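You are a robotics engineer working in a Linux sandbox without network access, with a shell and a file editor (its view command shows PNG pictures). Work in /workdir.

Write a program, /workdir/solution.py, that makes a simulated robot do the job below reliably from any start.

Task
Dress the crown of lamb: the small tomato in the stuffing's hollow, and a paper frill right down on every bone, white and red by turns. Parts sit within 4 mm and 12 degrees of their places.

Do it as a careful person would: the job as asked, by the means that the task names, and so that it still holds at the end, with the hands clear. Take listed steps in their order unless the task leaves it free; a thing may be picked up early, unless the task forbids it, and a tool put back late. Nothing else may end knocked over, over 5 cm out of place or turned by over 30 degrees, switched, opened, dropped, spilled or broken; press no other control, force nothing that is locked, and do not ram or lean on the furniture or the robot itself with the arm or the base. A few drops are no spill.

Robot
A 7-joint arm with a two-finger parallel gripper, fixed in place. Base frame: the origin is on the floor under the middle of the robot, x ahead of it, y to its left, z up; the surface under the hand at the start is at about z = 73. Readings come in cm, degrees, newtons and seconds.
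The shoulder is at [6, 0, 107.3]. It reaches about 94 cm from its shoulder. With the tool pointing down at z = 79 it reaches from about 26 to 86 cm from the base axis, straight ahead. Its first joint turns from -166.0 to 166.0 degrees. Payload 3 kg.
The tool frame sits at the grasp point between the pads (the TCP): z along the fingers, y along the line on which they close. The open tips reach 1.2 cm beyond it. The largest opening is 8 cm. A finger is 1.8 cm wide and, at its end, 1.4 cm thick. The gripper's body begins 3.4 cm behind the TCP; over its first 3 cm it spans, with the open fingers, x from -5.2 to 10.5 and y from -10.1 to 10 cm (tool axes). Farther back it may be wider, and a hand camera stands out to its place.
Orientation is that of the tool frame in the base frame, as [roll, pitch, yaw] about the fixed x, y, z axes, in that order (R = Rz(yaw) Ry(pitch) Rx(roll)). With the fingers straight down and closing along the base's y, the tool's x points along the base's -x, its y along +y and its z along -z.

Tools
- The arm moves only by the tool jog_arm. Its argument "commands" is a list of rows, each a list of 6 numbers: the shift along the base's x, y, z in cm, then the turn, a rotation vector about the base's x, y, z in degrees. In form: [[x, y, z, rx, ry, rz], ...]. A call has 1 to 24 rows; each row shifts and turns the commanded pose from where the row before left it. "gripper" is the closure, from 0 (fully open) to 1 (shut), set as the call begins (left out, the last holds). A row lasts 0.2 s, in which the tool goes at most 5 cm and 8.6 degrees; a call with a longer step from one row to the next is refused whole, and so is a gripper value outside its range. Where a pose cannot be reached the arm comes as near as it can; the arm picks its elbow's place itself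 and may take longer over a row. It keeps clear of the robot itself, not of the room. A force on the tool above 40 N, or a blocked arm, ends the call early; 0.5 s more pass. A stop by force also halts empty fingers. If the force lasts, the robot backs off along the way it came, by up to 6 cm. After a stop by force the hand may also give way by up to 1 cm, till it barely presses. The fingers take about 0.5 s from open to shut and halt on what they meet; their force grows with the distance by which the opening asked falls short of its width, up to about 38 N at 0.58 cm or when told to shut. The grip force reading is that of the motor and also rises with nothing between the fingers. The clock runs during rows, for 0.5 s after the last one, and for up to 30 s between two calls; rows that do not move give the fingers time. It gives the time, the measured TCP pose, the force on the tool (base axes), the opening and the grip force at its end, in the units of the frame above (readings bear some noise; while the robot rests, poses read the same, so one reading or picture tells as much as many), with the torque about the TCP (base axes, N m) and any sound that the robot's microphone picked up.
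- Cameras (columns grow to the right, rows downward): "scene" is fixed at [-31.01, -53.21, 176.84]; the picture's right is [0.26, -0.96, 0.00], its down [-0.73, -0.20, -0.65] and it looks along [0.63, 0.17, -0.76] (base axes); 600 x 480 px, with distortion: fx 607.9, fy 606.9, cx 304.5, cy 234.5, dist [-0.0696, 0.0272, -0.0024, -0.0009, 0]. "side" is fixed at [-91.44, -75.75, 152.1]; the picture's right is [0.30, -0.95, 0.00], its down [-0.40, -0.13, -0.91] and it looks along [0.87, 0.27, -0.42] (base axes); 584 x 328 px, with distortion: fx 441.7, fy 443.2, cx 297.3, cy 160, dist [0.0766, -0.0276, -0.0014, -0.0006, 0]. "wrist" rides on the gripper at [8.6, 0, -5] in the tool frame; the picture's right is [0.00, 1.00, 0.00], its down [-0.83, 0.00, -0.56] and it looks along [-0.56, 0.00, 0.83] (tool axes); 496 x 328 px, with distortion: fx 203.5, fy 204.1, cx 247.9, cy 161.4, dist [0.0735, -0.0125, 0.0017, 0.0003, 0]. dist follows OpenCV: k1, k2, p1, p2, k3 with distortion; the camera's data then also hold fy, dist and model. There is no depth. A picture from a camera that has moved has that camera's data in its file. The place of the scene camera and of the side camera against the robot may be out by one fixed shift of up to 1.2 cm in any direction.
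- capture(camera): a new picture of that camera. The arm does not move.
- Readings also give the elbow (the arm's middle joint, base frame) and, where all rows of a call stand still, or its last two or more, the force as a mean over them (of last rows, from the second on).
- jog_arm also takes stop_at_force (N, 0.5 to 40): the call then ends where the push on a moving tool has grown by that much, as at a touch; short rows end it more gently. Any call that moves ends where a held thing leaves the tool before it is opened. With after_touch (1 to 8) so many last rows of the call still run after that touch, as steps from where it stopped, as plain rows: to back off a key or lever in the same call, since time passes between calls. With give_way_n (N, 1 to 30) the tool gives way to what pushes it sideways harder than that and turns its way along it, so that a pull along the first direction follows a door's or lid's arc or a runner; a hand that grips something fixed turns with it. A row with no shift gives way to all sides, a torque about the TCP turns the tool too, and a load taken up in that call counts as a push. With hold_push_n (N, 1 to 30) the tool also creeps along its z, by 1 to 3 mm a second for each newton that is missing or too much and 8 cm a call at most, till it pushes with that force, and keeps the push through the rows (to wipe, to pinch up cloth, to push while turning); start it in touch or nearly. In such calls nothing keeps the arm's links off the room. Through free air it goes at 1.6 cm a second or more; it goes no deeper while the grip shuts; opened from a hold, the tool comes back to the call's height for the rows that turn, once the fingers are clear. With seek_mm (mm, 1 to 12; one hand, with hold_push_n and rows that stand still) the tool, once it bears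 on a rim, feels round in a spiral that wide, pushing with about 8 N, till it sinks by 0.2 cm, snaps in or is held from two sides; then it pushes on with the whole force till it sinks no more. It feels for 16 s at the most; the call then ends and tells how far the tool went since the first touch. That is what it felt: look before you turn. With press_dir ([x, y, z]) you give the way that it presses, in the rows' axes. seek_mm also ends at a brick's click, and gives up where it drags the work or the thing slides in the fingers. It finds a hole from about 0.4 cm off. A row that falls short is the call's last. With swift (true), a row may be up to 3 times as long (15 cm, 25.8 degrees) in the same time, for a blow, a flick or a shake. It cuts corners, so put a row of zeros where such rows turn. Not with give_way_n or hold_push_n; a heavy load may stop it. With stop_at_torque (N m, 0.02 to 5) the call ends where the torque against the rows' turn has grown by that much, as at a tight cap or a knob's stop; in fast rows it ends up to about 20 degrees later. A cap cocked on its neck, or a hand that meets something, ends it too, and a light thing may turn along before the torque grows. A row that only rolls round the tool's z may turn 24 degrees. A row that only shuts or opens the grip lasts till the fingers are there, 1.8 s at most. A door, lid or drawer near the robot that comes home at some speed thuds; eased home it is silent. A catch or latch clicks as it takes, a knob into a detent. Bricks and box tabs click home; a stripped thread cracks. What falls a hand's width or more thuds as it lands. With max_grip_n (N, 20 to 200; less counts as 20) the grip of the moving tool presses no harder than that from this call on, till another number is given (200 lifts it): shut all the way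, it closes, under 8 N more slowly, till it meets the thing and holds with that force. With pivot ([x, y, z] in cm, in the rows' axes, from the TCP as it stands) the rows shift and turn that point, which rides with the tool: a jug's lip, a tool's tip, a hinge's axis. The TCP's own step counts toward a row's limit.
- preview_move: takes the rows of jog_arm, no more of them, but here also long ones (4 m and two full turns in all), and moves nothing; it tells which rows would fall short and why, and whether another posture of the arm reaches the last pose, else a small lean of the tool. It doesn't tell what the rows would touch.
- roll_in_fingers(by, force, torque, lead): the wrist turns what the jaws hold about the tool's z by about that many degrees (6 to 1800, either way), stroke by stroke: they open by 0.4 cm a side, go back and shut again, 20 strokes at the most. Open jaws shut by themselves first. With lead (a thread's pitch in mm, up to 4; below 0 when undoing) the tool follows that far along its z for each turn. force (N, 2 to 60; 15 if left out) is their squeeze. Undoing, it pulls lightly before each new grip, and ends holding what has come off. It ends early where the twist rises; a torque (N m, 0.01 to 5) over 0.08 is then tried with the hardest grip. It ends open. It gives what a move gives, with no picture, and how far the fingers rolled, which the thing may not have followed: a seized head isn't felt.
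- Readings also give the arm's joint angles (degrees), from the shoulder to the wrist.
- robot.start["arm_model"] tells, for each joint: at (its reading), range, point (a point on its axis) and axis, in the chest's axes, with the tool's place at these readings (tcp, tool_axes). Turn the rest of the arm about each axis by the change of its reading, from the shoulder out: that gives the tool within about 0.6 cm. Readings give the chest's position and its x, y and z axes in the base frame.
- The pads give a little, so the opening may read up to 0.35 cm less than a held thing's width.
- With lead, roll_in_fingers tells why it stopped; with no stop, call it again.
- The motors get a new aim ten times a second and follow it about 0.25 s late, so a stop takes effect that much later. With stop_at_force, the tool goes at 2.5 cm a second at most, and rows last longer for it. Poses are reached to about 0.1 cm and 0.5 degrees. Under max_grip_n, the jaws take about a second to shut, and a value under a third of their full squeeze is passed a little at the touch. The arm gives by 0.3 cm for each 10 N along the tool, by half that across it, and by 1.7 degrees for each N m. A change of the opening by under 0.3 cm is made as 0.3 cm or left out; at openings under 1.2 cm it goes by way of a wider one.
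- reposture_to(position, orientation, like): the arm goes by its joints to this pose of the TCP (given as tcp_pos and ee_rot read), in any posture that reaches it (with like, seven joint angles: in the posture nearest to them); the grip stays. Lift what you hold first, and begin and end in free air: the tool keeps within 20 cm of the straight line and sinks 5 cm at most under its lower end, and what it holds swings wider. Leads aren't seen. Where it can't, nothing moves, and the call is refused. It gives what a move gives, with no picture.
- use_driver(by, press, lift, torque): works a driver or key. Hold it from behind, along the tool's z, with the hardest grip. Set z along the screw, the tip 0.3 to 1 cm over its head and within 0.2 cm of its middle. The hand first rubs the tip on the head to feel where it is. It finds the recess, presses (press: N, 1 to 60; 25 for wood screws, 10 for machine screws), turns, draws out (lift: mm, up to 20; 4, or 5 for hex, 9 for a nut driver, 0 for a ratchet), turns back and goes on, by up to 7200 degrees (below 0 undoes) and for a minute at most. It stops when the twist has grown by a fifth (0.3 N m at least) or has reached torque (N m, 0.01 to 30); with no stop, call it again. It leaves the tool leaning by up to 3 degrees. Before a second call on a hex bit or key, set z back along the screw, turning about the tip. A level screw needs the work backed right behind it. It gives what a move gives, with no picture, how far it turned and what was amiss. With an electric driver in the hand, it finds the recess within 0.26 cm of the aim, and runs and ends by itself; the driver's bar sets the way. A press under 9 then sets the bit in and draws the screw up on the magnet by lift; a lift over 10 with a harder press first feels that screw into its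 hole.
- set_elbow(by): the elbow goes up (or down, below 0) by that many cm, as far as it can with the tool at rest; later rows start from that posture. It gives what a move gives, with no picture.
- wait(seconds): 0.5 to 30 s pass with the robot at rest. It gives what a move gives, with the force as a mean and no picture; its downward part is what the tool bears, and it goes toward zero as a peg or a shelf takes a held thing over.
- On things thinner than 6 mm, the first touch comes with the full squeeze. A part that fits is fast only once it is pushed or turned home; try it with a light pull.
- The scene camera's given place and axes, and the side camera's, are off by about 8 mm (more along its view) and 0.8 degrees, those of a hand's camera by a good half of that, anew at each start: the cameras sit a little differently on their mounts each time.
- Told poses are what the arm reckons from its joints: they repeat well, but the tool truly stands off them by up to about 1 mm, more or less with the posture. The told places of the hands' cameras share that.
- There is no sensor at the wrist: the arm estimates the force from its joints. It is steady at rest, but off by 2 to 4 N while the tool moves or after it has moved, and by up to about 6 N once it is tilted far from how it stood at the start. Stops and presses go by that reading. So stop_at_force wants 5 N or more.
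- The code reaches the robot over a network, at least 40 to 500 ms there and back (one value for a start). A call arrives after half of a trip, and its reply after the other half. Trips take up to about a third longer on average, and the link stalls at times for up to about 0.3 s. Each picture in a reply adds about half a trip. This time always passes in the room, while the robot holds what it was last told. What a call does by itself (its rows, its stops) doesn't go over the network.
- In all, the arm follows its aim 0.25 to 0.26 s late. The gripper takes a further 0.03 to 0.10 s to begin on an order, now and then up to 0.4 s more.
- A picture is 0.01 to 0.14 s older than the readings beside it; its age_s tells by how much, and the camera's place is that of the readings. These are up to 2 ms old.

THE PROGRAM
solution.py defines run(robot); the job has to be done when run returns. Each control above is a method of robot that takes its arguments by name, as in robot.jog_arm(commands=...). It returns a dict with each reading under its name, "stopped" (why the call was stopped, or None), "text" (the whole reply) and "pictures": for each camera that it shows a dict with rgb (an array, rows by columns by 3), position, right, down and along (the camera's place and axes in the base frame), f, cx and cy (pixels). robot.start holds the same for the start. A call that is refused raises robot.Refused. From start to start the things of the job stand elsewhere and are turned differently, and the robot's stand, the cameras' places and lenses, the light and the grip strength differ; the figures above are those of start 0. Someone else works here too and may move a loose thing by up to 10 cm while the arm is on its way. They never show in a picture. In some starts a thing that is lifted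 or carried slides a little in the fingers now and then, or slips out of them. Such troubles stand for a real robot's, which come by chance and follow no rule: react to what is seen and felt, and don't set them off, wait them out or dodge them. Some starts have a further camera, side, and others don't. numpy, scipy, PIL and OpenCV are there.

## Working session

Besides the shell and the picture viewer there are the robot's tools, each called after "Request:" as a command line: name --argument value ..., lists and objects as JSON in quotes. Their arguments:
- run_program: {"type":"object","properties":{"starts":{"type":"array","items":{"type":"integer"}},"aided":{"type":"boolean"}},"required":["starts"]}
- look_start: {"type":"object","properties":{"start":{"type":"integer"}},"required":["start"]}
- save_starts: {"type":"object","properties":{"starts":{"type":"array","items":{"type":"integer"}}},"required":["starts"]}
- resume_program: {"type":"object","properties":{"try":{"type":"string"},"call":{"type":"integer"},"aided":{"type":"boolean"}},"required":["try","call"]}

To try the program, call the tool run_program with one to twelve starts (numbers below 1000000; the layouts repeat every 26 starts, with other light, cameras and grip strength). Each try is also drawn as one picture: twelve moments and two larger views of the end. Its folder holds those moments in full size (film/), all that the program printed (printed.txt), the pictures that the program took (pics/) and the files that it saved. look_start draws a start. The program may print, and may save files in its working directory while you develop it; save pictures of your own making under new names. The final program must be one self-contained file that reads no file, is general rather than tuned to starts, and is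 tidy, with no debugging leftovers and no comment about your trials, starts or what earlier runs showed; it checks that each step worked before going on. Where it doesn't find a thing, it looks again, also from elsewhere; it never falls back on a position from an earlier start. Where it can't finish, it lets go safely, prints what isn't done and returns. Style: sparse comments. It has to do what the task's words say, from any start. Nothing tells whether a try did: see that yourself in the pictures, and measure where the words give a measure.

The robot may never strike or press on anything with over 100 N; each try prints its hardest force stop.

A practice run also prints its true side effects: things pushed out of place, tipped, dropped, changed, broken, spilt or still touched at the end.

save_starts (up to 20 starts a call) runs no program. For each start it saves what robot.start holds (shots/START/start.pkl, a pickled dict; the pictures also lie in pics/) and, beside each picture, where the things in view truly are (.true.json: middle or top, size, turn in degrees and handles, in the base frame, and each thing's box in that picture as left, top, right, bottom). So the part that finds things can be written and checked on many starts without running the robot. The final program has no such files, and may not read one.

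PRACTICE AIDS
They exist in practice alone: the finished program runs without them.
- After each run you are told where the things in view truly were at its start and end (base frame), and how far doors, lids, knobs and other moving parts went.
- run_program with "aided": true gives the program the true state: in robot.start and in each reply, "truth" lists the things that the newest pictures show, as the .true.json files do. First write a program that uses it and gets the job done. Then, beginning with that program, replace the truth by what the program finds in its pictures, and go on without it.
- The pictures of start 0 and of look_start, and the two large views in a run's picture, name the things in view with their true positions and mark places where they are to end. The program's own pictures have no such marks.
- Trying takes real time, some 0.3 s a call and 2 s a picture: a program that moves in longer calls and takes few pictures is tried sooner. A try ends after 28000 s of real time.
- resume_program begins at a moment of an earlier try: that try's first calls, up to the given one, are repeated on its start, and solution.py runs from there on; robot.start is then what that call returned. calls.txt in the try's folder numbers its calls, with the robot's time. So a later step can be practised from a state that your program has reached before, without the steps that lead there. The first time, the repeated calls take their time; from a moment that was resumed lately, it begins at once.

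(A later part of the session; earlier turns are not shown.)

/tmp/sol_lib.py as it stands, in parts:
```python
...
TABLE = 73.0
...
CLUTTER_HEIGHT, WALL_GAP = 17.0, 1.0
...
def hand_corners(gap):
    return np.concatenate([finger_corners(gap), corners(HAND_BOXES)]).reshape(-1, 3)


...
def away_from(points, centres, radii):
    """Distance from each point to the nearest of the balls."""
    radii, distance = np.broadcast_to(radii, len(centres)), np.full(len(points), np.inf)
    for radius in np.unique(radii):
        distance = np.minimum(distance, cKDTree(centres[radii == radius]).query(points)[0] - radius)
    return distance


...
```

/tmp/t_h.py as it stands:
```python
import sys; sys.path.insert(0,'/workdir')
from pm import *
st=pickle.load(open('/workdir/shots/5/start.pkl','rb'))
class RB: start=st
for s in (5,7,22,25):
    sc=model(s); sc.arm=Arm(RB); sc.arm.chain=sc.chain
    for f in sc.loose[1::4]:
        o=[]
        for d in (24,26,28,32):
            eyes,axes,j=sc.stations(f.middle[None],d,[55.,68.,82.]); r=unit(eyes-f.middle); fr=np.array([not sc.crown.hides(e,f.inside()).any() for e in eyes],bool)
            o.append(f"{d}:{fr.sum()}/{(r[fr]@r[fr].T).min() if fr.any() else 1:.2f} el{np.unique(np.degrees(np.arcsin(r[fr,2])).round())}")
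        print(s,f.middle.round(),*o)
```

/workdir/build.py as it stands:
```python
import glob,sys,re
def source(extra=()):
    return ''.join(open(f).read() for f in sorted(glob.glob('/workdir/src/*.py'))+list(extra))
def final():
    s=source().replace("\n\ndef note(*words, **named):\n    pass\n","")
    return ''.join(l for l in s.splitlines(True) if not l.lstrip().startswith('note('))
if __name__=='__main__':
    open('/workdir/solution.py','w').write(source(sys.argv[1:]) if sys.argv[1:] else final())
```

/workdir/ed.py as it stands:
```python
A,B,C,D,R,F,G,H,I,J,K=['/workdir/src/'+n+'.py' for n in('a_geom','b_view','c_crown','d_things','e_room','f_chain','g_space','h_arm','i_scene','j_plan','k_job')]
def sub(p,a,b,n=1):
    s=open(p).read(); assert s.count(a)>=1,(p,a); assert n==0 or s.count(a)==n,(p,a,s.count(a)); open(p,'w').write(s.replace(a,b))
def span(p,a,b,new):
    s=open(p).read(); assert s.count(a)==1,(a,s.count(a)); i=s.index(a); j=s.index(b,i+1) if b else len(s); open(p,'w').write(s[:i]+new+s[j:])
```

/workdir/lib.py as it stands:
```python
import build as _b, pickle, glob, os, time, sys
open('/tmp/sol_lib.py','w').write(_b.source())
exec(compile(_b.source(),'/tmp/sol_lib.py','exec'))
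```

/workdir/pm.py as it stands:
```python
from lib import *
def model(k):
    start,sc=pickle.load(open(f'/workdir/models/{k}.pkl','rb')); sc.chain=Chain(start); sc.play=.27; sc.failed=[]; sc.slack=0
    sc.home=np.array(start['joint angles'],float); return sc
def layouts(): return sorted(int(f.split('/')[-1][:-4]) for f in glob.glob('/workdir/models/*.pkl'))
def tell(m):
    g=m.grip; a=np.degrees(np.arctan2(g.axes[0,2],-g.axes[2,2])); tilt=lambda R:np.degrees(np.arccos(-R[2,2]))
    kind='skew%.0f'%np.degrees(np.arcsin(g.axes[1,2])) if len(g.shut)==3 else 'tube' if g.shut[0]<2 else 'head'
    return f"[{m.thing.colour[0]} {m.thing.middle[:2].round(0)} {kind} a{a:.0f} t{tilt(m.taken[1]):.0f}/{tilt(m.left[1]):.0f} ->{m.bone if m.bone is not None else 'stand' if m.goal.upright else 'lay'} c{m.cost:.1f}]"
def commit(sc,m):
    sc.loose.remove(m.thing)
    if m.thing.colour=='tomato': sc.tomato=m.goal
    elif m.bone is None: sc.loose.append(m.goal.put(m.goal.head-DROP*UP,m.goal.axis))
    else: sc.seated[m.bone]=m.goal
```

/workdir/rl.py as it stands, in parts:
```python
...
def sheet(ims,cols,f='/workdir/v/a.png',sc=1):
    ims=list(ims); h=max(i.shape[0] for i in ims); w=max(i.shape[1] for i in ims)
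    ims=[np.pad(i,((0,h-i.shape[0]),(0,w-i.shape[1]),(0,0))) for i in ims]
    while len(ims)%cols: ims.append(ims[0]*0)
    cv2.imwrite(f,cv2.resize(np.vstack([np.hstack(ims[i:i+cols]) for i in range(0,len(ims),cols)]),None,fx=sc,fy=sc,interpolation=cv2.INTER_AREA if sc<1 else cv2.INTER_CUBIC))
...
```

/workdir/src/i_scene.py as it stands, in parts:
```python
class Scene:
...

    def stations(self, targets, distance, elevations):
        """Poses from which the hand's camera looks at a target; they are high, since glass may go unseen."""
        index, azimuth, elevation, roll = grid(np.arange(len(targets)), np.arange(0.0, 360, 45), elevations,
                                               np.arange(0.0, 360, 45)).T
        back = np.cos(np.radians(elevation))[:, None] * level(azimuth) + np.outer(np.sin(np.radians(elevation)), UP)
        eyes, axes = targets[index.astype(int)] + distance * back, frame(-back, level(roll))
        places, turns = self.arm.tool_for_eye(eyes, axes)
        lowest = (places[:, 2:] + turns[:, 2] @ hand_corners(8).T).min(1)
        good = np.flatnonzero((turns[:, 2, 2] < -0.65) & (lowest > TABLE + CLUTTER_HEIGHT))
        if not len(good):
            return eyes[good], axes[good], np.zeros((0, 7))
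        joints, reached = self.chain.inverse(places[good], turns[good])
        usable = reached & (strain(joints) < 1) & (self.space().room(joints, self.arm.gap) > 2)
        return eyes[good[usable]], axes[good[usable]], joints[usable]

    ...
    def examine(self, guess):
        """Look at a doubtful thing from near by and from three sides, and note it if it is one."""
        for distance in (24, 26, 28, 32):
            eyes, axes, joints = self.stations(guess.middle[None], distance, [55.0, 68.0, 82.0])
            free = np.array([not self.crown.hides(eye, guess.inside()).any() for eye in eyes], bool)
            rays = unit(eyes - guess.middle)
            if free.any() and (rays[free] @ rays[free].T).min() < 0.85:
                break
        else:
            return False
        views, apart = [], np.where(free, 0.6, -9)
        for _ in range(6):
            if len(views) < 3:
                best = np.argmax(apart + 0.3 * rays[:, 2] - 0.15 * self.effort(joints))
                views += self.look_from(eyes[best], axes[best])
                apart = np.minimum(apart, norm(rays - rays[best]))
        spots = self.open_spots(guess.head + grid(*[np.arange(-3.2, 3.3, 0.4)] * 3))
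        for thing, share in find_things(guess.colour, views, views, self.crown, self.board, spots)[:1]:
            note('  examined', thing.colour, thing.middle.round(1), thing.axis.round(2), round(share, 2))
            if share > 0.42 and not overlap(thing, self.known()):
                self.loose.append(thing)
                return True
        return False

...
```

```bash
cd /workdir && python - <<'E'
from ed import *
span(I,"    def stations(","        index, azimuth",'''    def low_among_clutter(self, places, turns, targets):
        """Whether the hand would be low near unknown things, among which a glass may stand unseen."""
        low = (places[:, 2:] + turns[:, 2] @ hand_corners(8).T).min(1) < TABLE + CLUTTER_HEIGHT
        if self.clutter:
            others = self.clutter[0][away_from(self.clutter[0], targets, 0) > 6]
            low &= away_from(places[:, :2], others[:, :2], 0) < 24
        return low

    def stations(self, targets, distance, elevations):
        """Reachable and free poses from which the hand's camera looks at one of the targets."""
''')
sub(I,"""        lowest = (places[:, 2:] + turns[:, 2] @ hand_corners(8).T).min(1)
        good = np.flatnonzero((turns[:, 2, 2] < -0.65) & (lowest > TABLE + CLUTTER_HEIGHT))
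""","""        good = np.flatnonzero((turns[:, 2, 2] < -0.65) & ~self.low_among_clutter(places, turns, targets))
""")
sub(I,"for distance in (24, 26, 28, 32):","for distance in (19, 26, 31):")
E
sed -i 's/(24,26,28,32)/(19,26,31)/' /tmp/t_h.py; python /tmp/t_h.py; python - <<'E'
import sys; sys.path.insert(0,'/workdir')
from pm import *
ims=[]
for s in layouts():
    sc=model(s); im=np.zeros((200,200,3),'u1'); c=sc.crown.platter
    def px(p): return (int(100-(p[1]-c[1])*1.5),int(100-(p[0]-c[0])*1.5))
    for p in sorted(sc.clutter[0],key=lambda p:p[2]): cv2.circle(im,px(p),1,(255,128,0) if p[2]<79.5 else (0,255,255),-1)
    cv2.circle(im,px(c),19,(200,200,200),1)
    for f in sc.loose: cv2.circle(im,px(f.middle),2,(0,0,255),-1)
    cv2.putText(im,str(s),(2,12),0,.4,(0,255,0)); cv2.rectangle(im,(0,0),(199,199),(60,60,60)); ims.append(im)
from rl import sheet; sheet(ims,7)
E
```

```text
5 [30. 59. 76.] 19:68/0.34 el[55. 68. 82.] 26:75/0.34 el[55. 68. 82.] 31:72/0.34 el[55. 68. 82.]
5 [22. 59. 76.] 19:63/0.34 el[55. 68. 82.] 26:65/0.34 el[55. 68. 82.] 31:62/0.34 el[55. 68. 82.]
5 [44. 65. 76.] 19:41/0.34 el[55. 68. 82.] 26:57/0.34 el[55. 68. 82.] 31:60/0.34 el[55. 68. 82.]
7 [53. 20. 75.] 19:104/0.34 el[55. 68. 82.] 26:112/0.34 el[55. 68. 82.] 31:105/0.34 el[55. 68. 82.]
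7 [71. 26. 76.] 19:57/0.34 el[55. 68. 82.] 26:70/0.34 el[55. 68. 82.] 31:70/0.34 el[55. 68. 82.]
7 [81. 45. 75.] 19:3/0.96 el[68. 82.] 26:7/0.67 el[55. 68. 82.] 31:9/0.67 el[55. 68. 82.]
22 [34. 64. 76.] 19:56/0.34 el[55. 68. 82.] 26:59/0.34 el[55. 68. 82.] 31:56/0.34 el[55. 68. 82.]
22 [40. 60. 76.] 19:57/0.34 el[55. 68. 82.] 26:77/0.34 el[55. 68. 82.] 31:76/0.34 el[55. 68. 82.]
22 [47. 70. 76.] 19:29/0.34 el[55. 68. 82.] 26:42/0.34 el[55. 68. 82.] 31:42/0.34 el[55. 68. 82.]
25 [44. 21. 75.] 19:74/0.34 el[55. 68. 82.] 26:65/0.34 el[55. 68. 82.] 31:63/0.34 el[55. 68. 82.]
25 [61. 16. 76.] 19:72/0.34 el[55. 68. 82.] 26:94/0.34 el[55. 68. 82.] 31:93/0.34 el[55. 68. 82.]
25 [72. 16. 76.] 19:59/0.34 el[55. 68. 82.] 26:72/0.34 el[55. 68. 82.] 31:70/0.34 el[55. 68. 82.]
```

View /workdir/v/a.png

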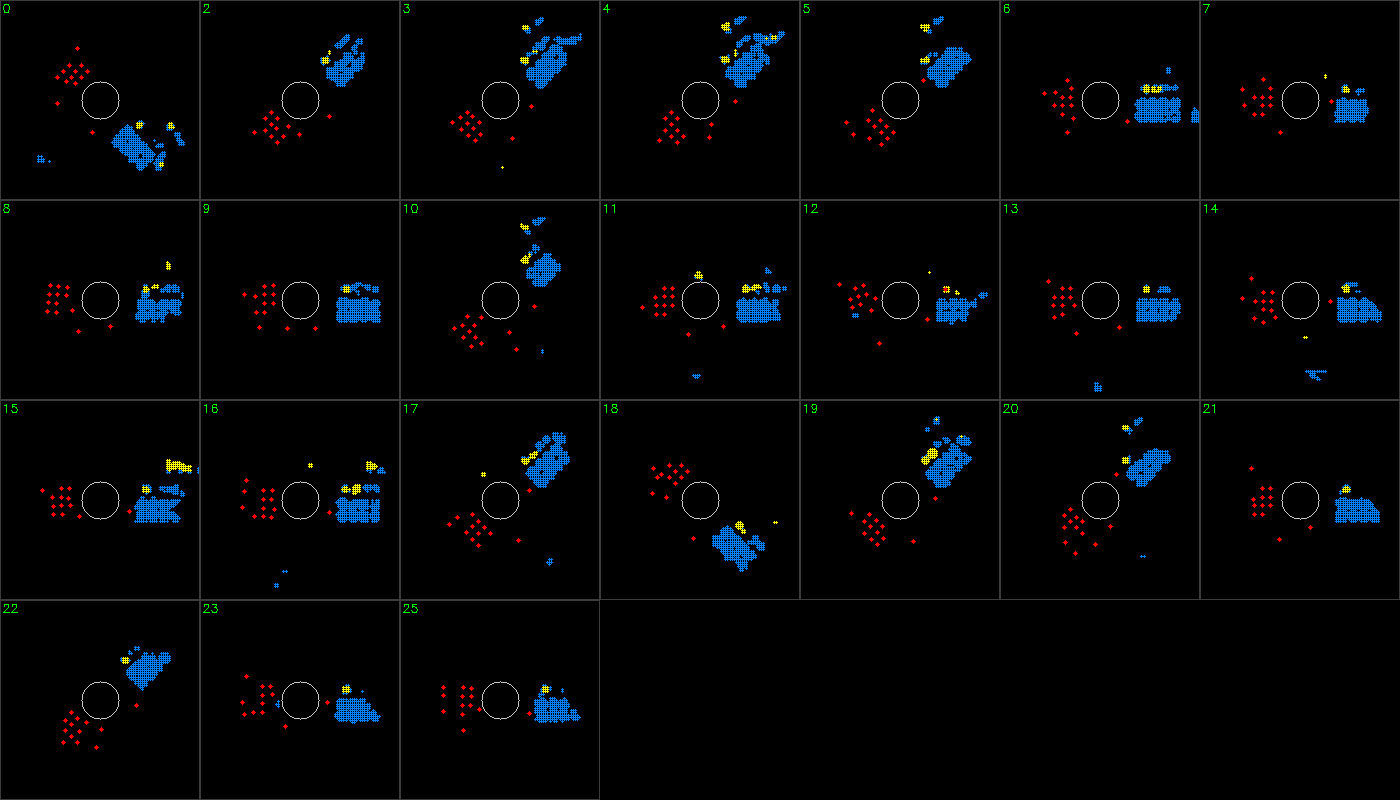

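```bash
cd /workdir && python build.py && wc -l solution.py && python -c "import solution" && grep -n "note(" solution.py | head; awk 'length>120' solution.py | wc -l; python -m pyflakes solution.py 2>&1 | head; ls; ls tries 2>/dev/null | tail -5
```

```text
1810 solution.py
0
python3.13: No module named pyflakes
build.py
calib.pkl
data.py
dev
ed.py
ev.sh
lay.py
lib.py
mk_models.py
models
mont.py
old
p1.txt
p2.txt
pics
pm.py
raw.py
rep.py
rl.py
runs
shots
solution.py
src
start0
t_b2.py
t_board.py
t_col.py
t_crown.py
t_dress.py
t_ex.py
t_fit.py
t_fr.py
t_hand.py
t_one.py
t_plan.py
t_room.py
t_room2.py
t_shape.py
t_so.py
t_st.py
t_stereo.py
t_stock.py
t_stress.py
t_sv.py
t_tom.py
t_tom2.py
t_white.py
t_why.py
t_x.py
v
```

```bash
cd /workdir && sed -n 1,420p solution.py
```

```text
"""Dress a crown of lamb: the tomato into the hollow, then white and red frills on alternate bones.

Lengths are in cm and angles in degrees, in the base frame unless said otherwise.
"""
import itertools
from contextlib import contextmanager, suppress
from functools import cache, cached_property

import cv2
import numpy as np
from scipy import ndimage as ndi
from scipy.optimize import linear_sum_assignment
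from scipy.spatial import cKDTree
from scipy.spatial.distance import cdist
from scipy.spatial.transform import Rotation

TABLE = 73.0
UP = np.array([0.0, 0.0, 1.0])

# Sizes of the things; heights are over the table.
PLATTER_RADIUS, PLATTER_RIM = 13.0, 2.0
BONE_RING, BONE_TOP, BONE_LEAN, BONE_RADIUS = 8.35, 14.32, 16.0, 0.46
FRILL_LENGTH, TUBE_RADIUS, HEAD_RADIUS, HEAD_AT, SEAT_DEPTH = 4.8, 0.78, 1.28, 4.0, 3.05
LYING_SLOPE = 7.0
TOMATO_RADIUS, TOMATO_MIDDLE, HOLLOW = 2.25, 1.8, 9.1
BOARD_HALF, BOARD_TOP, PEG_TOP = np.array([11.5, 8.25]), 1.0, 2.6
PEG_GRID = np.array([[x, y] for x in (-8.7, -2.9, 2.9, 8.7) for y in (-5.6, 0.0, 5.6)])
CLUTTER_HEIGHT, WALL_GAP = 17.0, 1.0
COLOURS = ('tomato', 'white', 'red')
LIFT, DROP = 7.0, 0.15

# The hand as boxes in the tool frame, by lowest and highest corner; a finger's y counts from its pad.
FINGER_BOXES = np.array([[[-0.9, 0.0, -0.9], [0.9, 1.45, 1.2]], [[-0.95, 0.3, -1.6], [0.95, 1.9, -0.9]],
                         [[-1.0, 0.6, -2.3], [1.0, 2.3, -1.6]], [[-1.1, 0.8, -4.2], [1.1, 2.65, -2.3]]])
HAND_BOXES = np.array([[[-2.1, -10.2, -5.5], [2.1, 10.2, -3.4]], [[-3.0, -10.3, -11.0], [3.0, 10.3, -5.0]],
                       [[-5.3, -1.6, -8.3], [-2.9, 1.6, -4.5]], [[7.5, -1.3, -8.5], [11.1, 1.3, -5.0]],
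                       [[3.0, -1.0, -10.0], [8.3, 1.0, -7.0]], [[-4.2, -9.0, -16.0], [4.2, 10.5, -11.0]]])

# Pixels by which each colour seems to spread past its true border.
EDGE_BLEED = {'white': 0.5, 'red': -0.55, 'tomato': 0.0}


class Trouble(Exception):
    """A step could not be done."""


class NoWay(Trouble):
    """The arm has not moved, because it cannot get there."""


def norm(v):
    return np.sqrt(np.einsum('...i,...i', v, v))


def unit(v):
    v = np.asarray(v, float)
    return v / np.maximum(norm(v), 1e-9)[..., None]


def level(azimuth):
    a = np.radians(azimuth)
    return np.stack([np.cos(a), np.sin(a), np.zeros_like(a)], -1)


def bearing(v):
    return np.degrees(np.arctan2(v[..., 1], v[..., 0]))


def wrap(angle):
    return (angle + 180) % 360 - 180


def turn(rotvec):
    rotvec = np.asarray(rotvec, float)
    flat = Rotation.from_rotvec(rotvec.reshape(-1, 3), degrees=True).as_matrix()
    return flat.reshape(rotvec.shape + (3,))


def turn_between(start, end):
    """Rotation vector that takes one orientation to another."""
    delta = end @ np.swapaxes(start, -1, -2)
    flat = Rotation.from_matrix(delta.reshape(-1, 3, 3)).as_rotvec(degrees=True)
    return flat.reshape(delta.shape[:-1])


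def frame(z, x_hint):
    z, x = np.broadcast_arrays(unit(z), np.asarray(x_hint, float))
    x = unit(x - z * (x * z).sum(-1, keepdims=True))
    return np.stack([x, np.cross(z, x), z], -1)


def square_to(axis, angles):
    """Unit vectors at right angles to an axis."""
    axes = frame(axis, UP if abs(axis[2]) < 0.9 else [1.0, 0.0, 0.0])
    return level(angles) @ axes.T


def corners(boxes):
    return boxes[..., np.array(list(np.ndindex(2, 2, 2))), np.arange(3)]


def finger_corners(gap):
    one = corners(FINGER_BOXES) + [0, gap / 2, 0]
    return np.concatenate([one, one * [1, -1, 1]])


def hand_corners(gap):
    return np.concatenate([finger_corners(gap), corners(HAND_BOXES)]).reshape(-1, 3)


def grid(*spans):
    return np.stack(np.meshgrid(*spans, indexing='ij'), -1).reshape(-1, len(spans))


def snapped(points, step):
    """The distinct nodes of a grid that lie nearest to the points."""
    return np.unique(np.round(points / step), axis=0) * step


def away_from(points, centres, radii):
    """Distance from each point to the nearest of the balls."""
    radii, distance = np.broadcast_to(radii, len(centres)), np.full(len(points), np.inf)
    for radius in np.unique(radii):
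        distance = np.minimum(distance, cKDTree(centres[radii == radius]).query(points)[0] - radius)
    return distance


def sample(image, uv):
    """Bilinear look-up at pixel coordinates of any shape."""
    flat = np.asarray(uv, np.float32).reshape(-1, 2)
    count = len(flat)
    flat = np.pad(flat, ((0, 1024 - count % 1024), (0, 0))).reshape(-1, 1024, 2)
    out = cv2.remap(image, flat, None, cv2.INTER_LINEAR, borderMode=cv2.BORDER_REPLICATE)
    return out.reshape((-1,) + image.shape[2:])[:count].reshape(np.shape(uv)[:-1] + image.shape[2:])


def blur(image, sigma):
    return cv2.GaussianBlur(np.asarray(image, np.float32), (0, 0), sigma)


class View:
    """A picture, its camera and its colour maps."""

    def __init__(self, picture):
        self.rgb = np.asarray(picture['rgb'])[..., :3]
        self.size = np.array(self.rgb.shape[1::-1])
        self.told_at = np.array(picture['position'], float)
        axes = np.column_stack([picture['right'], picture['down'], picture['along']])
        self.told_axes = Rotation.from_matrix(axes).as_matrix()
        self.focal = np.array([picture['f'], picture.get('fy', picture['f'])], float)
        self.middle = np.array([picture['cx'], picture['cy']], float)
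        self.dist = np.array(picture.get('dist', np.zeros(5)), float)
        self.correct(np.zeros(6))
        self.hidden = np.zeros(self.rgb.shape[:2], np.uint8)

    @cached_property
    def light(self):
        return np.log(blur(self.rgb, 0.8) + 6).mean(-1)

    @cached_property
    def shade(self):
        return blur(np.sqrt(self.rgb), 0.7)

    @cached_property
    def rough(self):
        return np.clip(blur(abs(self.light - blur(self.light, 2.5)), 1.5) / 0.035 - 1, -1, 1)

    @cached_property
    def detail(self):
        return blur(abs(self.light - blur(self.light, 1.2)), 1.5)

    def hues(self):
        """Logarithms of red over blue (warmth) and of red over green."""
        log = np.log(blur(self.rgb, 0.8) + 6)
        return log[..., 0] - log[..., 2], log[..., 0] - log[..., 1]

    def sort_colours(self, wood):
        """Maps that tell red, white and orange things from the wood, whose warmth is given."""
        warm, red = self.hues()
        crimson = 2 * red - warm
        reddish = cv2.dilate(crimson, np.ones((5, 5))) > 0.4
        plain = cv2.erode(np.float32((abs(warm - wood) < 0.27) & ~reddish), np.ones((5, 5)))
        ground = (blur(plain * warm, 20) + 0.002 * wood) / (blur(plain, 20) + 0.002)
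        orange = cv2.morphologyEx(red - 0.35 * warm, cv2.MORPH_CLOSE, np.ones((7, 7)))
        self.tints = {'red': (crimson - 0.5) / 0.3, 'white': (ground - 0.17 - warm) / 0.13,
                      'tomato': (orange - 0.28) / 0.1}
        self.wood = np.uint8((warm > wood - 0.22) & (self.tints['white'] < 0) & ~reddish)

    def colour(self, name):
        """From -1 to 1: how surely each pixel has this colour."""
        return np.clip(self.tints[name], -1, 1)

    def correct(self, mount):
        self.at = self.told_at + self.told_axes @ mount[:3]
        self.axes = self.told_axes @ turn(mount[3:])

    def project(self, points):
        local = (np.asarray(points, float) - self.at) @ self.axes
        depth = np.maximum(local[..., 2], 0.5)
        x, y = np.clip(local[..., 0] / depth, -1.6, 1.6), np.clip(local[..., 1] / depth, -1.2, 1.2)
        k1, k2, p1, p2, k3 = self.dist
        r = x * x + y * y
        gain = 1 + r * (k1 + r * (k2 + r * k3))
        u = x * gain + 2 * p1 * x * y + p2 * (r + 2 * x * x)
        v = y * gain + p1 * (r + 2 * y * y) + 2 * p2 * x * y
        return np.where(local[..., 2:] > 0.5, np.stack([u, v], -1) * self.focal + self.middle, -99.0)

    def shows(self, uv):
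        inside = (uv >= 1).all(-1) & (uv <= self.size - 2).all(-1)
        return inside & (sample(self.hidden, uv) == 0)

    def rays(self, uv):
        uv = np.asarray(uv, float)
        matrix = np.array([[self.focal[0], 0, self.middle[0]], [0, self.focal[1], self.middle[1]], [0, 0, 1]])
        flat = cv2.undistortPoints(uv.reshape(-1, 1, 2), matrix, self.dist).reshape(uv.shape)
        return unit(np.concatenate([flat, np.ones(uv.shape[:-1] + (1,))], -1) @ self.axes.T)

    def hide(self, shapes, margin):
        """Mark the pixels that convex shapes cover."""
        for shape in shapes:
            hull = cv2.convexHull(np.round(self.project(shape)).astype(np.int32))
            cv2.fillConvexPoly(self.hidden, hull, 1)
            cv2.polylines(self.hidden, [hull], True, 1, 2 * margin)

    def across(self, points, normals):
        """Pixels of outline points, the outward direction there, and pixels to the cm."""
        uv = self.project(points)
        step = (self.project(points + 0.02 * normals) - uv) / 0.02
        return uv, unit(step), norm(step)


def strongest_edges(view, points, normals, reach):
    """Near each outline point the strongest edge: its pixel, the outward direction and a weight."""
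    uv, out, scale = view.across(points, normals)
    steps = np.linspace(-1, 1, 33)
    line = uv[:, None] + (np.maximum(reach * scale, 1.5)[:, None] * steps)[..., None] * out[:, None]
    half = 0.5 * out[:, None]
    strength = norm(sample(view.shade, line + half) - sample(view.shade, line - half))
    best = np.argmax(strength * np.exp(-0.5 * steps ** 2), 1)
    usable = view.shows(line).all(1) & (best > 0) & (best < len(steps) - 1)
    return line[np.arange(len(uv)), best], out, usable * np.minimum(strength.max(1), 1)


def fit_outline(outline, values, views, reaches, prior, edges=strongest_edges):
    """Move values till outline(values, view) lies on the edges; also gives the share of points that agree."""
    for reach in reaches:
        found = [edges(view, *outline(values, view), reach) for view in views]
        weights = np.concatenate([weight for _, _, weight in found])

        def misses(trial):
            parts = [((view.project(outline(trial, view)[0]) - uv) * out).sum(1)
                     for view, (uv, out, _) in zip(views, found)]
            return np.concatenate(parts + [prior(trial)])

        miss = misses(values)
        slope = np.column_stack([(misses(values + nudge) - miss) / 0.01 for nudge in 0.01 * np.eye(len(values))])
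        step, trust = np.zeros(len(values)), np.ones(len(miss))
        for spread in np.array([8, 4, 2, 1, 1, 1]) * max(0.6, 3 * reach):
            left = (miss + slope @ step)[:len(weights)]
            trust[:len(weights)] = weights / (1 + (left / spread) ** 2)
            step = -np.linalg.solve(slope.T * trust @ slope + 1e-3 * np.eye(len(values)), slope.T * trust @ miss)
        values = values + step
    return values, (weights * (abs(left) < 1)).mean()


def raised_points(view, others):
    """Points of whatever stands over the table, from a view and others taken just beside it."""
    uv = np.stack(np.meshgrid(*(np.arange(0.0, size, 2) for size in view.size)), -1)
    rays, drop = view.rays(uv), view.at[2] - TABLE
    steps = rays / np.maximum(-rays[..., 2:], 0.05)
    falls = 1 / np.linspace(1 / (drop + 1.5), 1 / max(drop - 21, 9), 56)
    details = [other.light - blur(other.light, 3) for other in others]
    own = sample(view.light - blur(view.light, 3), uv)
    match = np.zeros((len(falls),) + own.shape, np.float32)
    for layer, fall in zip(match, falls):
        for other, detail in zip(others, details):
            there = other.project(view.at + fall * steps)
            theirs = sample(detail, there)
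            layer += other.shows(there) * blur(own * theirs, 1.6) / (blur(own ** 2 + theirs ** 2, 1.6) / 2 + 2e-4)
    match /= len(others)
    index, best = match.argmax(0), match.max(0)
    rival = np.where(abs(np.arange(len(falls))[:, None, None] - index) > 5, match, -1).max(0)
    good = (best > 0.75) & (best > rival + 0.12) & (best > match[falls > drop - 0.6].max(0) + 0.15)
    good &= view.shows(uv) & (index < len(falls) - 1) & (rays[..., 2] < -0.4)
    patches, _ = ndi.label(good)
    good &= np.bincount(patches.ravel())[patches] > 14
    return view.at + falls[index[good], None] * steps[good]


def spot_crown(view):
    """Rough place of the crown: a pale ring on darker wood, with brown meat and yellow stuffing in it."""
    x, y = np.meshgrid(np.arange(-30.0, 95), np.arange(-90.0, 91))
    spots = np.stack([x, y, np.full(x.shape, TABLE)], -1).reshape(-1, 3)
    spots = spots[(norm(spots[:, :2]) > 30) & (norm(spots[:, :2]) < 95)]
    spots = spots[view.shows(view.project(spots + 6 * UP))]
    if not len(spots):
        return None, 0.0
    toward = bearing(view.at - spots)[:, None]

    def ring(image, radius, height, angles):
        return sample(image, view.project(spots[:, None] + radius * level(toward + angles) + height * UP))

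    front, around = np.arange(-100, 101, 12.5), np.arange(0, 360, 30)
    warm, red = view.hues()
    rim = ring(warm, 11.6, PLATTER_RIM, front)
    outside = ring(warm, 16.5, 0, front)
    meat = ring(warm, 7.5, 4.5, front * 0.6)
    yellow = warm - 2 * red
    stuffing = np.concatenate([ring(yellow, radius, 10, around) for radius in (1.5, 3.5)], 1)
    parts = [np.clip((outside - rim) / 0.4, -1, 1).mean(1), np.clip((meat - rim) / 0.4, -1, 1).mean(1),
             np.clip((stuffing.mean(1) - ring(yellow, 7.5, 4.5, front * 0.6).mean(1)) / 0.5, -1, 1)]
    score = np.min(parts, 0) + np.mean(parts, 0)
    best = np.argmax(score)
    near = (score > score[best] - 0.1) & (norm(spots - spots[best]) < 4)
    return spots[near].mean(0), score[best] / 2


class Crown:
    """The roast with its twelve bones, and the platter under it."""

    def __init__(self, values):
        self.values = np.array(values[:5], float)
        self.middle, self.platter = np.append(values[:2], TABLE), np.append(values[3:5], TABLE)
        self.outward = level(values[2] + 30.0 * np.arange(12))
        lean = np.radians(BONE_LEAN)
        self.axes = np.sin(lean) * self.outward + np.cos(lean) * UP
        self.tips = self.middle + BONE_RING * self.outward + BONE_TOP * UP
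        self.seats = self.tips - SEAT_DEPTH * self.axes
        self.hollow = self.middle + (HOLLOW + TOMATO_MIDDLE) * UP

    def frill(self, bone, colour):
        """A frill as it sits right down on a bone."""
        return Frill(colour, self.seats[bone] + HEAD_AT * self.axes[bone], self.axes[bone])

    def balls(self):
        bones = self.tips[:, None] - np.arange(0.15, 5, 0.7)[:, None] * self.axes[:, None]
        around = level(np.arange(0.0, 360, 15))
        rim = self.platter + (PLATTER_RADIUS - 0.35) * level(np.arange(0.0, 360, 3)) + (PLATTER_RIM - 0.35) * UP
        parts = [(bones.reshape(-1, 3), 0.52), (self.middle + 5.3 * around + 4.0 * UP, 3.6),
                 (self.middle + 5.0 * around + 7.7 * UP, 2.6), (rim, 0.4)]
        return np.concatenate([centres for centres, _ in parts]), np.concatenate([[r] * len(c) for c, r in parts])

    def distance(self, points):
        """Distance from the platter's dish and from the stuffing."""
        radius, height = norm((points - self.platter)[..., :2]), points[..., 2] - TABLE
        dish = np.clip(PLATTER_RIM - 0.4 * (PLATTER_RADIUS - radius), 0.7, PLATTER_RIM)
        return np.minimum(np.maximum(radius - PLATTER_RADIUS, height - dish), np.maximum(radius - 6, height - 10))

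    def hides(self, eye, points):
        """Whether the roast's body stands between the eye and each point."""
        rays = eye - points
        rise = np.maximum(rays[..., 2], 1e-3)
        hidden = np.zeros(rise.shape, bool)
        for height, radius in ((3, 8.4), (5, 8.6), (7, 8.0), (9, 7.4), (10.5, 7.2)):
            share = (TABLE + height - points[..., 2]) / rise
            hidden |= (share > 0) & (norm((points + share[..., None] * rays - self.middle)[..., :2]) < radius)
        return hidden & (points[..., 2] < TABLE + 8.5)

    def bone_outline(self, eye, dressed):
        """Fifteen points for each bone, on its outline or, if it is dressed, on that of the frill's tube."""
        side = unit(np.cross(self.axes, self.tips - eye))
        over, dressed = np.cross(side, self.axes), np.reshape(dressed, (-1, 1))
        points, normals = [], []
        for bare, tube in zip(np.linspace(0.5, 3.5, 6), np.linspace(0.6, 2.8, 6)):
            for normal in (side, -side):
                points.append(self.tips + np.where(dressed, TUBE_RADIUS * normal - tube * self.axes,
                                                   BONE_RADIUS * normal - bare * self.axes))
                normals.append(normal)
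        for angle in (-0.5, 0, 0.5):
            normals.append(np.cos(angle) * over + np.sin(angle) * side)
            points.append(self.tips + np.where(dressed, 0.9 * self.axes + 1.1 * normals[-1], 0.33 * normals[-1]))
        return np.concatenate(points), np.concatenate(normals)

    def rim(self):
        around = level(np.arange(0.0, 360, 6))
        return self.platter + PLATTER_RADIUS * around + PLATTER_RIM * UP, around

    def outline(self, eye, dressed):
        return tuple(map(np.concatenate, zip(self.bone_outline(eye, dressed), self.rim())))

    def edges(self, views, dressed):
        """For each bone, how strong the edges are along its outline."""
        total = count = 0
        for view in views:
            uv, out, scale = view.across(*self.bone_outline(view.at, dressed))
            step, shown = 0.15 * scale[:, None] * out, view.shows(uv)
            change = np.minimum(norm(sample(view.shade, uv + step) - sample(view.shade, uv - step)), 3)
            total, count = total + (change * shown).reshape(-1, 12).sum(0), count + shown.reshape(-1, 12).sum(0)
        return total / (count + 10)

    def stands_out(self, view, dressed):
        """How much better the view suits the crown where it is thought to be than half a centimetre off."""
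        shifts = [[0.5, 0, 0], [-0.5, 0, 0], [0, 0.5, 0], [0, -0.5, 0], [0, 0, 3.5], [0, 0, -3.5]]
        others = [Crown(self.values + [*shift, 0, 0]).edges([view], dressed).sum() for shift in shifts]
        return self.edges([view], dressed).sum() / (np.median(others) + 1e-6)


def find_platter(views, near, reach):
    """Middle of the pale disc."""
    around = level(np.arange(0.0, 360, 10))
    for step in (reach / 10, 0.25):
        spots = near + step * np.array([[x, y, 0] for x in range(-10, 11) for y in range(-10, 11)])
        total = count = 0
        for view in views:
            inner, outer = (view.project(spots[:, None] + (PLATTER_RADIUS + shift) * around + PLATTER_RIM * UP)
                            for shift in (-0.4 - step, 0.4 + step))
            seen = view.shows(inner) & view.shows(outer)
            warm = view.hues()[0]
            contrast = np.clip((sample(warm, outer) - sample(warm, inner)) / 0.3, -1, 1)
            total, count = total + (seen * contrast).sum(1), count + seen.sum(1)
        near = spots[np.argmax(total / (count + 6))]
    return near


def find_bones(views, platter):
    """The crown, turned so that most edges run along its bones or their frills."""
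    crowns = [Crown([*(platter[:2] + [x, y]), phase, *platter[:2]])
              for x, y, phase in grid([-0.4, 0, 0.4], [-0.4, 0, 0.4], np.arange(0, 30, 1.5))]
    return max(crowns, key=lambda crown: np.maximum(crown.edges(views, False), crown.edges(views, True)).sum())
```

```bash
cd /workdir && sed -n 420,760p solution.py
```

```text
def dressed_bones(views, crown):
    """Which bones bear a frill: those with a ruffled head over the tip and a tube in place of the thin bone."""
    heads = np.array([crown.frill(bone, 'white').inside()[:10] for bone in range(12)])
    ruffled = []
    for view in views:
        uv = view.project(heads)
        ruffled.append(np.where(view.shows(uv).all(1), sample(view.rough, uv).mean(1), 1))
    thick = np.log((crown.edges(views, True) + 0.01) / (crown.edges(views, False) + 0.01))
    return np.sort(ruffled, 0)[:3].mean(0) + thick > 0.3


def fit_crown(views, near, mount, stiffness):
    """Fit the crown and the mount of the hand's camera together, from several beginnings if need be."""
    def remount(values):
        for view in views:
            view.correct(values)

    def fit(values, reaches, outline):
        def seen(values, view):
            view.correct(values[5:])
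            return outline(Crown(values), view.at)

        values, share = fit_outline(seen, values, views, reaches, lambda values: (values[5:] - mount) * stiffness)
        remount(values[5:])
        return values, share

    fits = []
    for shift in ([0, 0], [0.7, 0], [-0.7, 0], [0, 0.7], [0, -0.7]):
        guess = mount + np.pad(shift, (0, 4))
        remount(guess)
        platter = find_platter(views, near, 3)[:2]
        values = np.concatenate([platter, [0], platter, guess])
        for _ in range(2):
            values, _ = fit(values, (1, 0.7, 0.5, 0.4, 0.3), lambda crown, _: crown.rim())
            values[:5] = find_bones(views, Crown(values).platter).values
            for reaches in ((0.45, 0.45, 0.3), (0.3, 0.2, 0.12)):
                dressed = dressed_bones(views, Crown(values))
                values, share = fit(values, reaches, lambda crown, eye: crown.outline(eye, dressed))
            fits.append((values, share))
        values, share = max(fits, key=lambda pair: pair[1])
        if share > 0.69:
            break
    remount(values[5:])
    return Crown(values), values[5:], share


def wood_warmth(views, crown):
    ring = crown.platter + np.array([15.0, 17, 19])[:, None, None] * level(np.arange(0.0, 360, 5))
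    values = [sample(view.hues()[0], uv)[view.shows(uv)] for view in views for uv in [view.project(ring)]]
    return float(np.percentile(np.concatenate(values), 55))


def colour_edges(colour):
    """An edge finder for the border of a thing of this colour."""
    def edges(view, points, normals, reach):
        uv, out, scale = view.across(points, normals)
        steps = np.linspace(-1, 1, 33)
        line = uv[:, None] + (np.maximum(reach * scale, 2)[:, None] * steps)[..., None] * out[:, None]
        tint, half = np.clip(view.tints[colour], -2.5, 2.5), 0.8 * out[:, None]
        fall = sample(tint, line - half) - sample(tint, line + half)
        best = np.argmax(fall * np.exp(-0.5 * steps ** 2), 1)
        edge = line[np.arange(len(uv)), best]
        inner, outer = (sample(view.colour(colour), edge + shift * out) for shift in (-2.5, 2.5))
        usable = view.shows(line).all(1) & (best > 0) & (best < len(steps) - 1)
        edge, weight = edge - EDGE_BLEED[colour] * out, usable * np.clip(np.minimum(inner + 0.3, 0.5 - outer), 0, 1)
        if colour == 'white':
            beyond = line[:, -1] + 3 * out
            on_white = sample(view.colour(colour), np.stack([line[:, 0], line[:, -1], beyond])).min(0) > 0.3
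            on_white &= sample(view.detail, beyond) < 0.03
            plain, _, strength = strongest_edges(view, points, normals, reach)
            edge[on_white], weight[on_white] = plain[on_white], strength[on_white]
        return edge, out, weight
    return edges


def spheroid_outline(middle, axis, radius, half_height, eye, count):
    normals = square_to(unit(middle - eye), np.arange(count) * 360 / count)
    stretched = radius ** 2 * normals + (half_height ** 2 - radius ** 2) * np.outer(normals @ axis, axis)
    return middle + stretched / np.sqrt((stretched * normals).sum(1))[:, None], normals


class Frill:
    """A paper tube with a ruffled head; the axis runs from the open foot to the head."""

    def __init__(self, colour, head, axis):
        self.colour, self.head, self.axis = colour, np.array(head, float), unit(axis)
        self.foot = self.head - HEAD_AT * self.axis
        self.middle = self.at(FRILL_LENGTH / 2)
        self.upright, self.sure = self.axis[2] > 0.999, False

    def put(self, head, axis):
        return Frill(self.colour, head, axis)

    def at(self, height):
        return self.foot + np.multiply.outer(height, self.axis)

    def balls(self):
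        rim = self.at(HEAD_AT + 0.1) + 0.62 * square_to(self.axis, np.arange(0.0, 360, 45))
        return np.concatenate([self.at(np.array([0.5, 1.3, 2.1, 2.9])), rim]), np.repeat([0.85, 0.72], [4, 8])

    def outline(self, eye):
        side = unit(np.cross(self.axis, self.middle - eye))
        over = np.cross(side, self.axis)
        points, normals = map(list, spheroid_outline(self.at(3.92), self.axis, 1.21, 0.96, eye, 20))
        for normal in (side, -side):
            points += list(self.at(np.linspace(0.3, 2.7, 6)) + TUBE_RADIUS * normal)
            normals += [normal] * 6
        away = -np.sign(self.axis @ (eye - self.foot)) * np.sign(over @ (self.foot - eye))
        for angle in np.linspace(-0.9, 0.9, 5):
            spoke = away * np.cos(angle) * over + np.sin(angle) * side
            rim = np.cross(np.cross(self.axis, spoke), self.foot - eye)
            points.append(self.at(0.1) + TUBE_RADIUS * spoke)
            normals.append(unit(rim) * np.sign(rim @ (spoke - self.axis)))
        return np.array(points), np.array(normals)

    def inside(self):
        """Points well within the head and the tube."""
        head = self.at(3.85) + 0.7 * square_to(self.axis, np.arange(0.0, 360, 36))
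        return np.concatenate([head, self.at(np.linspace(0.6, 2.8, 5))])

    def fitted(self, views, reaches, resting=False):
        """The frill as the views show it; a resting one keeps its height and its slope."""
        sides = square_to(self.axis, np.array([0.0, 90]))
        stiffness = [1, 1, 300, 300, 300 if abs(self.axis[2]) > 0.999 else 1] if resting else 1

        def moved(values):
            return Frill(self.colour, self.head + values[:3], self.axis + values[3:] @ sides / HEAD_AT)

        values, share = fit_outline(lambda values, view: moved(values).outline(view.at), np.zeros(5), views, reaches,
                                    lambda values: values * stiffness, colour_edges(self.colour))
        return moved(values), share

    def rests(self, floor):
        """The frill standing, lying and upside down on a floor of this height."""
        sloped = np.cos(np.radians(LYING_SLOPE)) * level(bearing(self.axis)) + np.sin(np.radians(LYING_SLOPE)) * UP
        return [Frill(self.colour, [*self.head[:2], floor + height], axis)
                for height, axis in ((HEAD_AT, UP), (HEAD_RADIUS, sloped), (FRILL_LENGTH - HEAD_AT, -UP))]


class Tomato:
    colour, axis, upright, sure = 'tomato', UP, True, False

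    def __init__(self, middle):
        self.middle = self.head = np.array(middle, float)

    def put(self, middle, _axis):
        return Tomato(middle)

    def balls(self):
        return self.middle + 0.5 * level(np.arange(0.0, 360, 60)), np.full(6, 1.85)

    def outline(self, eye):
        return spheroid_outline(self.middle + 0.17 * UP, UP, TOMATO_RADIUS, TOMATO_MIDDLE, eye, 32)

    def inside(self):
        return self.middle + 1.7 * level(np.arange(0.0, 360, 30))

    def fitted(self, views, reaches, resting=False):
        stiffness = [1, 1, 300 if resting else 1]
        values, share = fit_outline(lambda values, view: Tomato(values).outline(view.at), self.middle, views, reaches,
                                    lambda values: (values - self.middle) * stiffness, colour_edges(self.colour))
        return Tomato(values), share


def showing(thing, views, crown):
    """The views in which the whole thing should be seen."""
    points = thing.inside()
    return [view for view in views
            if view.shows(view.project(points)).all() and not crown.hides(view.at, points).any()]


def filled(thing, view):
    """From -1 to 1: how well the thing's place in the view is filled with its colour."""
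    return sample(view.colour(thing.colour), view.project(thing.inside())).mean()


def ruffled(frill, view):
    """From 0 to 1: how surely the frill's head shows fine detail wherever its tube does not hide it."""
    ray = unit(frill.head - view.at)
    points = frill.head + np.concatenate([radius * square_to(ray, np.arange(0.0, 360, 45)) for radius in (0.35, 0.85)])
    hidden = norm(np.cross(ray, points[:, None] - frill.at(np.arange(0, 3, 0.4)))).min(1) < TUBE_RADIUS
    detail = np.where(hidden & (ray @ frill.axis > 0), 1, sample(view.detail, view.project(points)))
    return min(np.percentile(detail, 15) / 0.03, 1)


def absent(thing, view, crown):
    """Whether the view shows the place of the thing's head, and shows something else there."""
    points = thing.inside()[:10]
    uv = view.project(points)
    uv = uv[view.shows(uv) & ~crown.hides(view.at, points)]
    if len(uv) < 4:
        return False
    if thing.colour == 'white':
        return sample(view.rough, uv).mean() < 0.5 or sample(view.colour('red'), uv).mean() > 0
    return sample(view.colour(thing.colour), uv).mean() < 0.2


def blobs(views, crown, spots, maps, radius):
    """Spots at which a ball of this radius shows in the maps, the best first; steep views count most."""
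    total, count = np.zeros(len(spots)), np.zeros(len(spots))
    sizes = 3 * 1.4 ** np.arange(8)
    for view, image in zip(views, maps):
        uv = view.project(spots)
        seen = np.flatnonzero(view.shows(uv) & ~crown.hides(view.at, spots))
        pixels = radius * view.focal[0] / ((spots[seen] - view.at) @ view.axes[:, 2])
        layers = np.stack([sample(blur(image, size * 0.45), uv[seen]) for size in sizes])
        weight = unit(view.at - spots[seen])[:, 2] ** 4
        total[seen] += weight * layers[abs(np.log(pixels / sizes[:, None])).argmin(0), np.arange(len(seen))]
        count[seen] += weight
    score = total / (count + 0.4)
    spots, score = spots[score > 0.25], score[score > 0.25]
    found = []
    while len(spots) and len(found) < 40:
        found.append(spots[np.argmax(score)])
        far = norm(spots - found[-1]) > 1.6 * radius
        spots, score = spots[far], score[far]
    return found


def all_directions(count):
    index = np.arange(count) + 0.5
    height = 1 - 2 * index / count
    return level(137.508 * index) * np.sqrt(1 - height ** 2)[:, None] + np.outer(height, UP)


def frill_at(colour, head, views, crown):
    """The frill whose tube best fits a head seen at this place."""
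    axes = all_directions(500)
    axes = axes[(head[2] - HEAD_AT * axes[:, 2] > TABLE - 0.7) & ((axes[:, 2] > -0.5) | (head[2] < TABLE + 2.8))]
    tube = head - np.linspace(1.4, 3.7, 5)[:, None] * axes[:, None]
    total = 0
    for view in views:
        uv, rays = view.project(tube), unit(tube - view.at)
        seen = view.shows(uv) & ~crown.hides(view.at, tube) & (norm(np.cross(rays, head - tube)) > HEAD_RADIUS)
        across = np.multiply.outer([[0.45, 1.1], [-0.45, -1.1]], unit(np.cross(axes[:, None], rays)))
        shades = sample(view.shade, view.project(tube + across))
        edged = np.minimum(norm(shades[:, 0] - shades[:, 1]), 1.5).mean(0) / 1.5
        total = total + (seen * (sample(blur(view.colour(colour), 2), uv) + edged - 1.4)).mean(1)
    return Frill(colour, head, axes[np.argmax(total + 0.02 * axes[:, 2])])


def settled(frill, share, views, crown, board):
    """The frill as resting on the table or the board if that fits as well; one with nothing to rest on counts less."""
    floor = TABLE + BOARD_TOP * bool(board and board.distance(frill.head * [1, 1, 0] + TABLE * UP) < 0)
    for rest in frill.rests(floor):
        if abs(rest.head[2] - frill.head[2]) < 0.6 and rest.axis @ frill.axis > 0.7:
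            fit, fit_share = rest.fitted(views, (0.5, 0.35, 0.25), resting=True)
            if fit_share > 0.88 * share:
                return fit, fit_share
            if rest.axis @ frill.axis > 0.98:
                return frill, share
    on_platter = norm((frill.middle - crown.platter)[:2]) < PLATTER_RADIUS + 2.5
    return frill, share * (1 if on_platter or board and board.distance(frill.middle) < 3 else 0.75)


def measured(thing, views, crown, board):
    """The thing fitted to the views, and its support."""
    near = sorted(showing(thing, views, crown), key=lambda view: norm(view.at - thing.middle))[:12]
    for reaches in ((0.7, 0.5), (0.5, 0.35, 0.25)):
        views = [view for view in near if filled(thing, view) > 0]
        if len(views) < 2:
            return thing, 0
        thing, share = thing.fitted(views, reaches)
    if isinstance(thing, Frill):
        thing, share = settled(thing, share, views, crown, board)
    share *= (np.median([filled(thing, view) for view in views]) > 0.5) * min(len(views) / len(near) + 0.15, 1)
    if thing.colour == 'white':
        share *= np.median([ruffled(thing, view) for view in views])
    rays = unit([view.at - thing.middle for view in views])
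    thing.sure = thing.upright and share > 0.5 and (rays @ rays.T).min() < np.cos(np.radians(18))
    return thing, share


def overlap(thing, others):
    return any(away_from(thing.balls()[0], *other.balls()).min() < 0.1 for other in others)


def find_things(colour, mains, views, crown, board, spots):
    """The things of a colour with their support, the best first; the main views are searched, all are fitted to."""
    if colour == 'tomato':
        maps = [np.clip(np.minimum(view.tints['tomato'], 4 - 3 * view.tints['red']), -1, 1) for view in mains]
        maps = [cv2.morphologyEx(image, cv2.MORPH_CLOSE, np.ones((17, 17))) for image in maps]
        found = [measured(Tomato(place), views, crown, board)
                 for place in blobs(mains, crown, spots, maps, TOMATO_RADIUS)[:6]]
    else:
        maps = [np.minimum(view.colour(colour), view.detail / 0.02 - 1 if colour == 'white' else 1) for view in mains]
        found = []
        for head in blobs(mains, crown, spots, maps, HEAD_RADIUS):
            if not any(norm(head - frill.middle) < 2.4 and frill.sure for frill, _ in found):
                found.append(measured(frill_at(colour, head, mains, crown), views, crown, board))
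    return sorted((pair for pair in found if pair[1] > 0.2), key=lambda pair: -pair[1])


class Level:
    def __init__(self, height):
        self.height = height

    def distance(self, points):
        return points[..., 2] - self.height


class Upright:
    """A wall or a leaning card that rises from a straight line on the table."""

    def __init__(self, point, facing, ends, views, crown):
        self.point, self.along = point, np.cross(UP, facing)
        self.normal, self.ends, self.behind = facing, (-np.inf, np.inf), WALL_GAP
        along, up = np.meshgrid(np.arange(max(ends[0], -30), min(ends[1], 30), 0.4), np.arange(3, 18, 0.4))
        best = 0.75
        for lean in np.radians(np.arange(0, 50, 2)):
            slope = np.cos(lean) * UP - np.sin(lean) * facing
            match = likeness(point + along[..., None] * self.along + up[..., None] * slope, views, crown)
            if match > best:
                best, self.normal, self.ends, self.behind = match, np.cross(self.along, slope), ends, 0

    def distance(self, points):
        offset = points - self.point
        along, ahead = offset @ self.along, offset @ self.normal + self.behind
        beside = np.maximum(self.ends[0] - along, along - self.ends[1])
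        return np.hypot(np.maximum(ahead, 0), np.maximum(beside, 0)) + np.minimum(np.maximum(ahead, beside), 0)


def likeness(sheet, views, crown):
    """How well the views agree on a print that lies on this sheet of points."""
    prints = []
    for view in views:
        uv = view.project(sheet)
        light = sample(view.light, uv)
        prints.append(((view.shows(uv) & ~crown.hides(view.at, sheet)) * (blur(light, 1) - blur(light, 5))).ravel())
    prints = np.array(prints)
    products, powers = prints @ prints.T, prints ** 2 @ (prints != 0).T
    pairs = np.triu_indices(len(views), 1)
    return products[pairs].sum() / (np.sqrt(powers * powers.T)[pairs].sum() + 0.002 * prints.shape[1])


class Room:
    """The bare table round the crown, and the uprights that bound it."""
    STEP = 0.5
```

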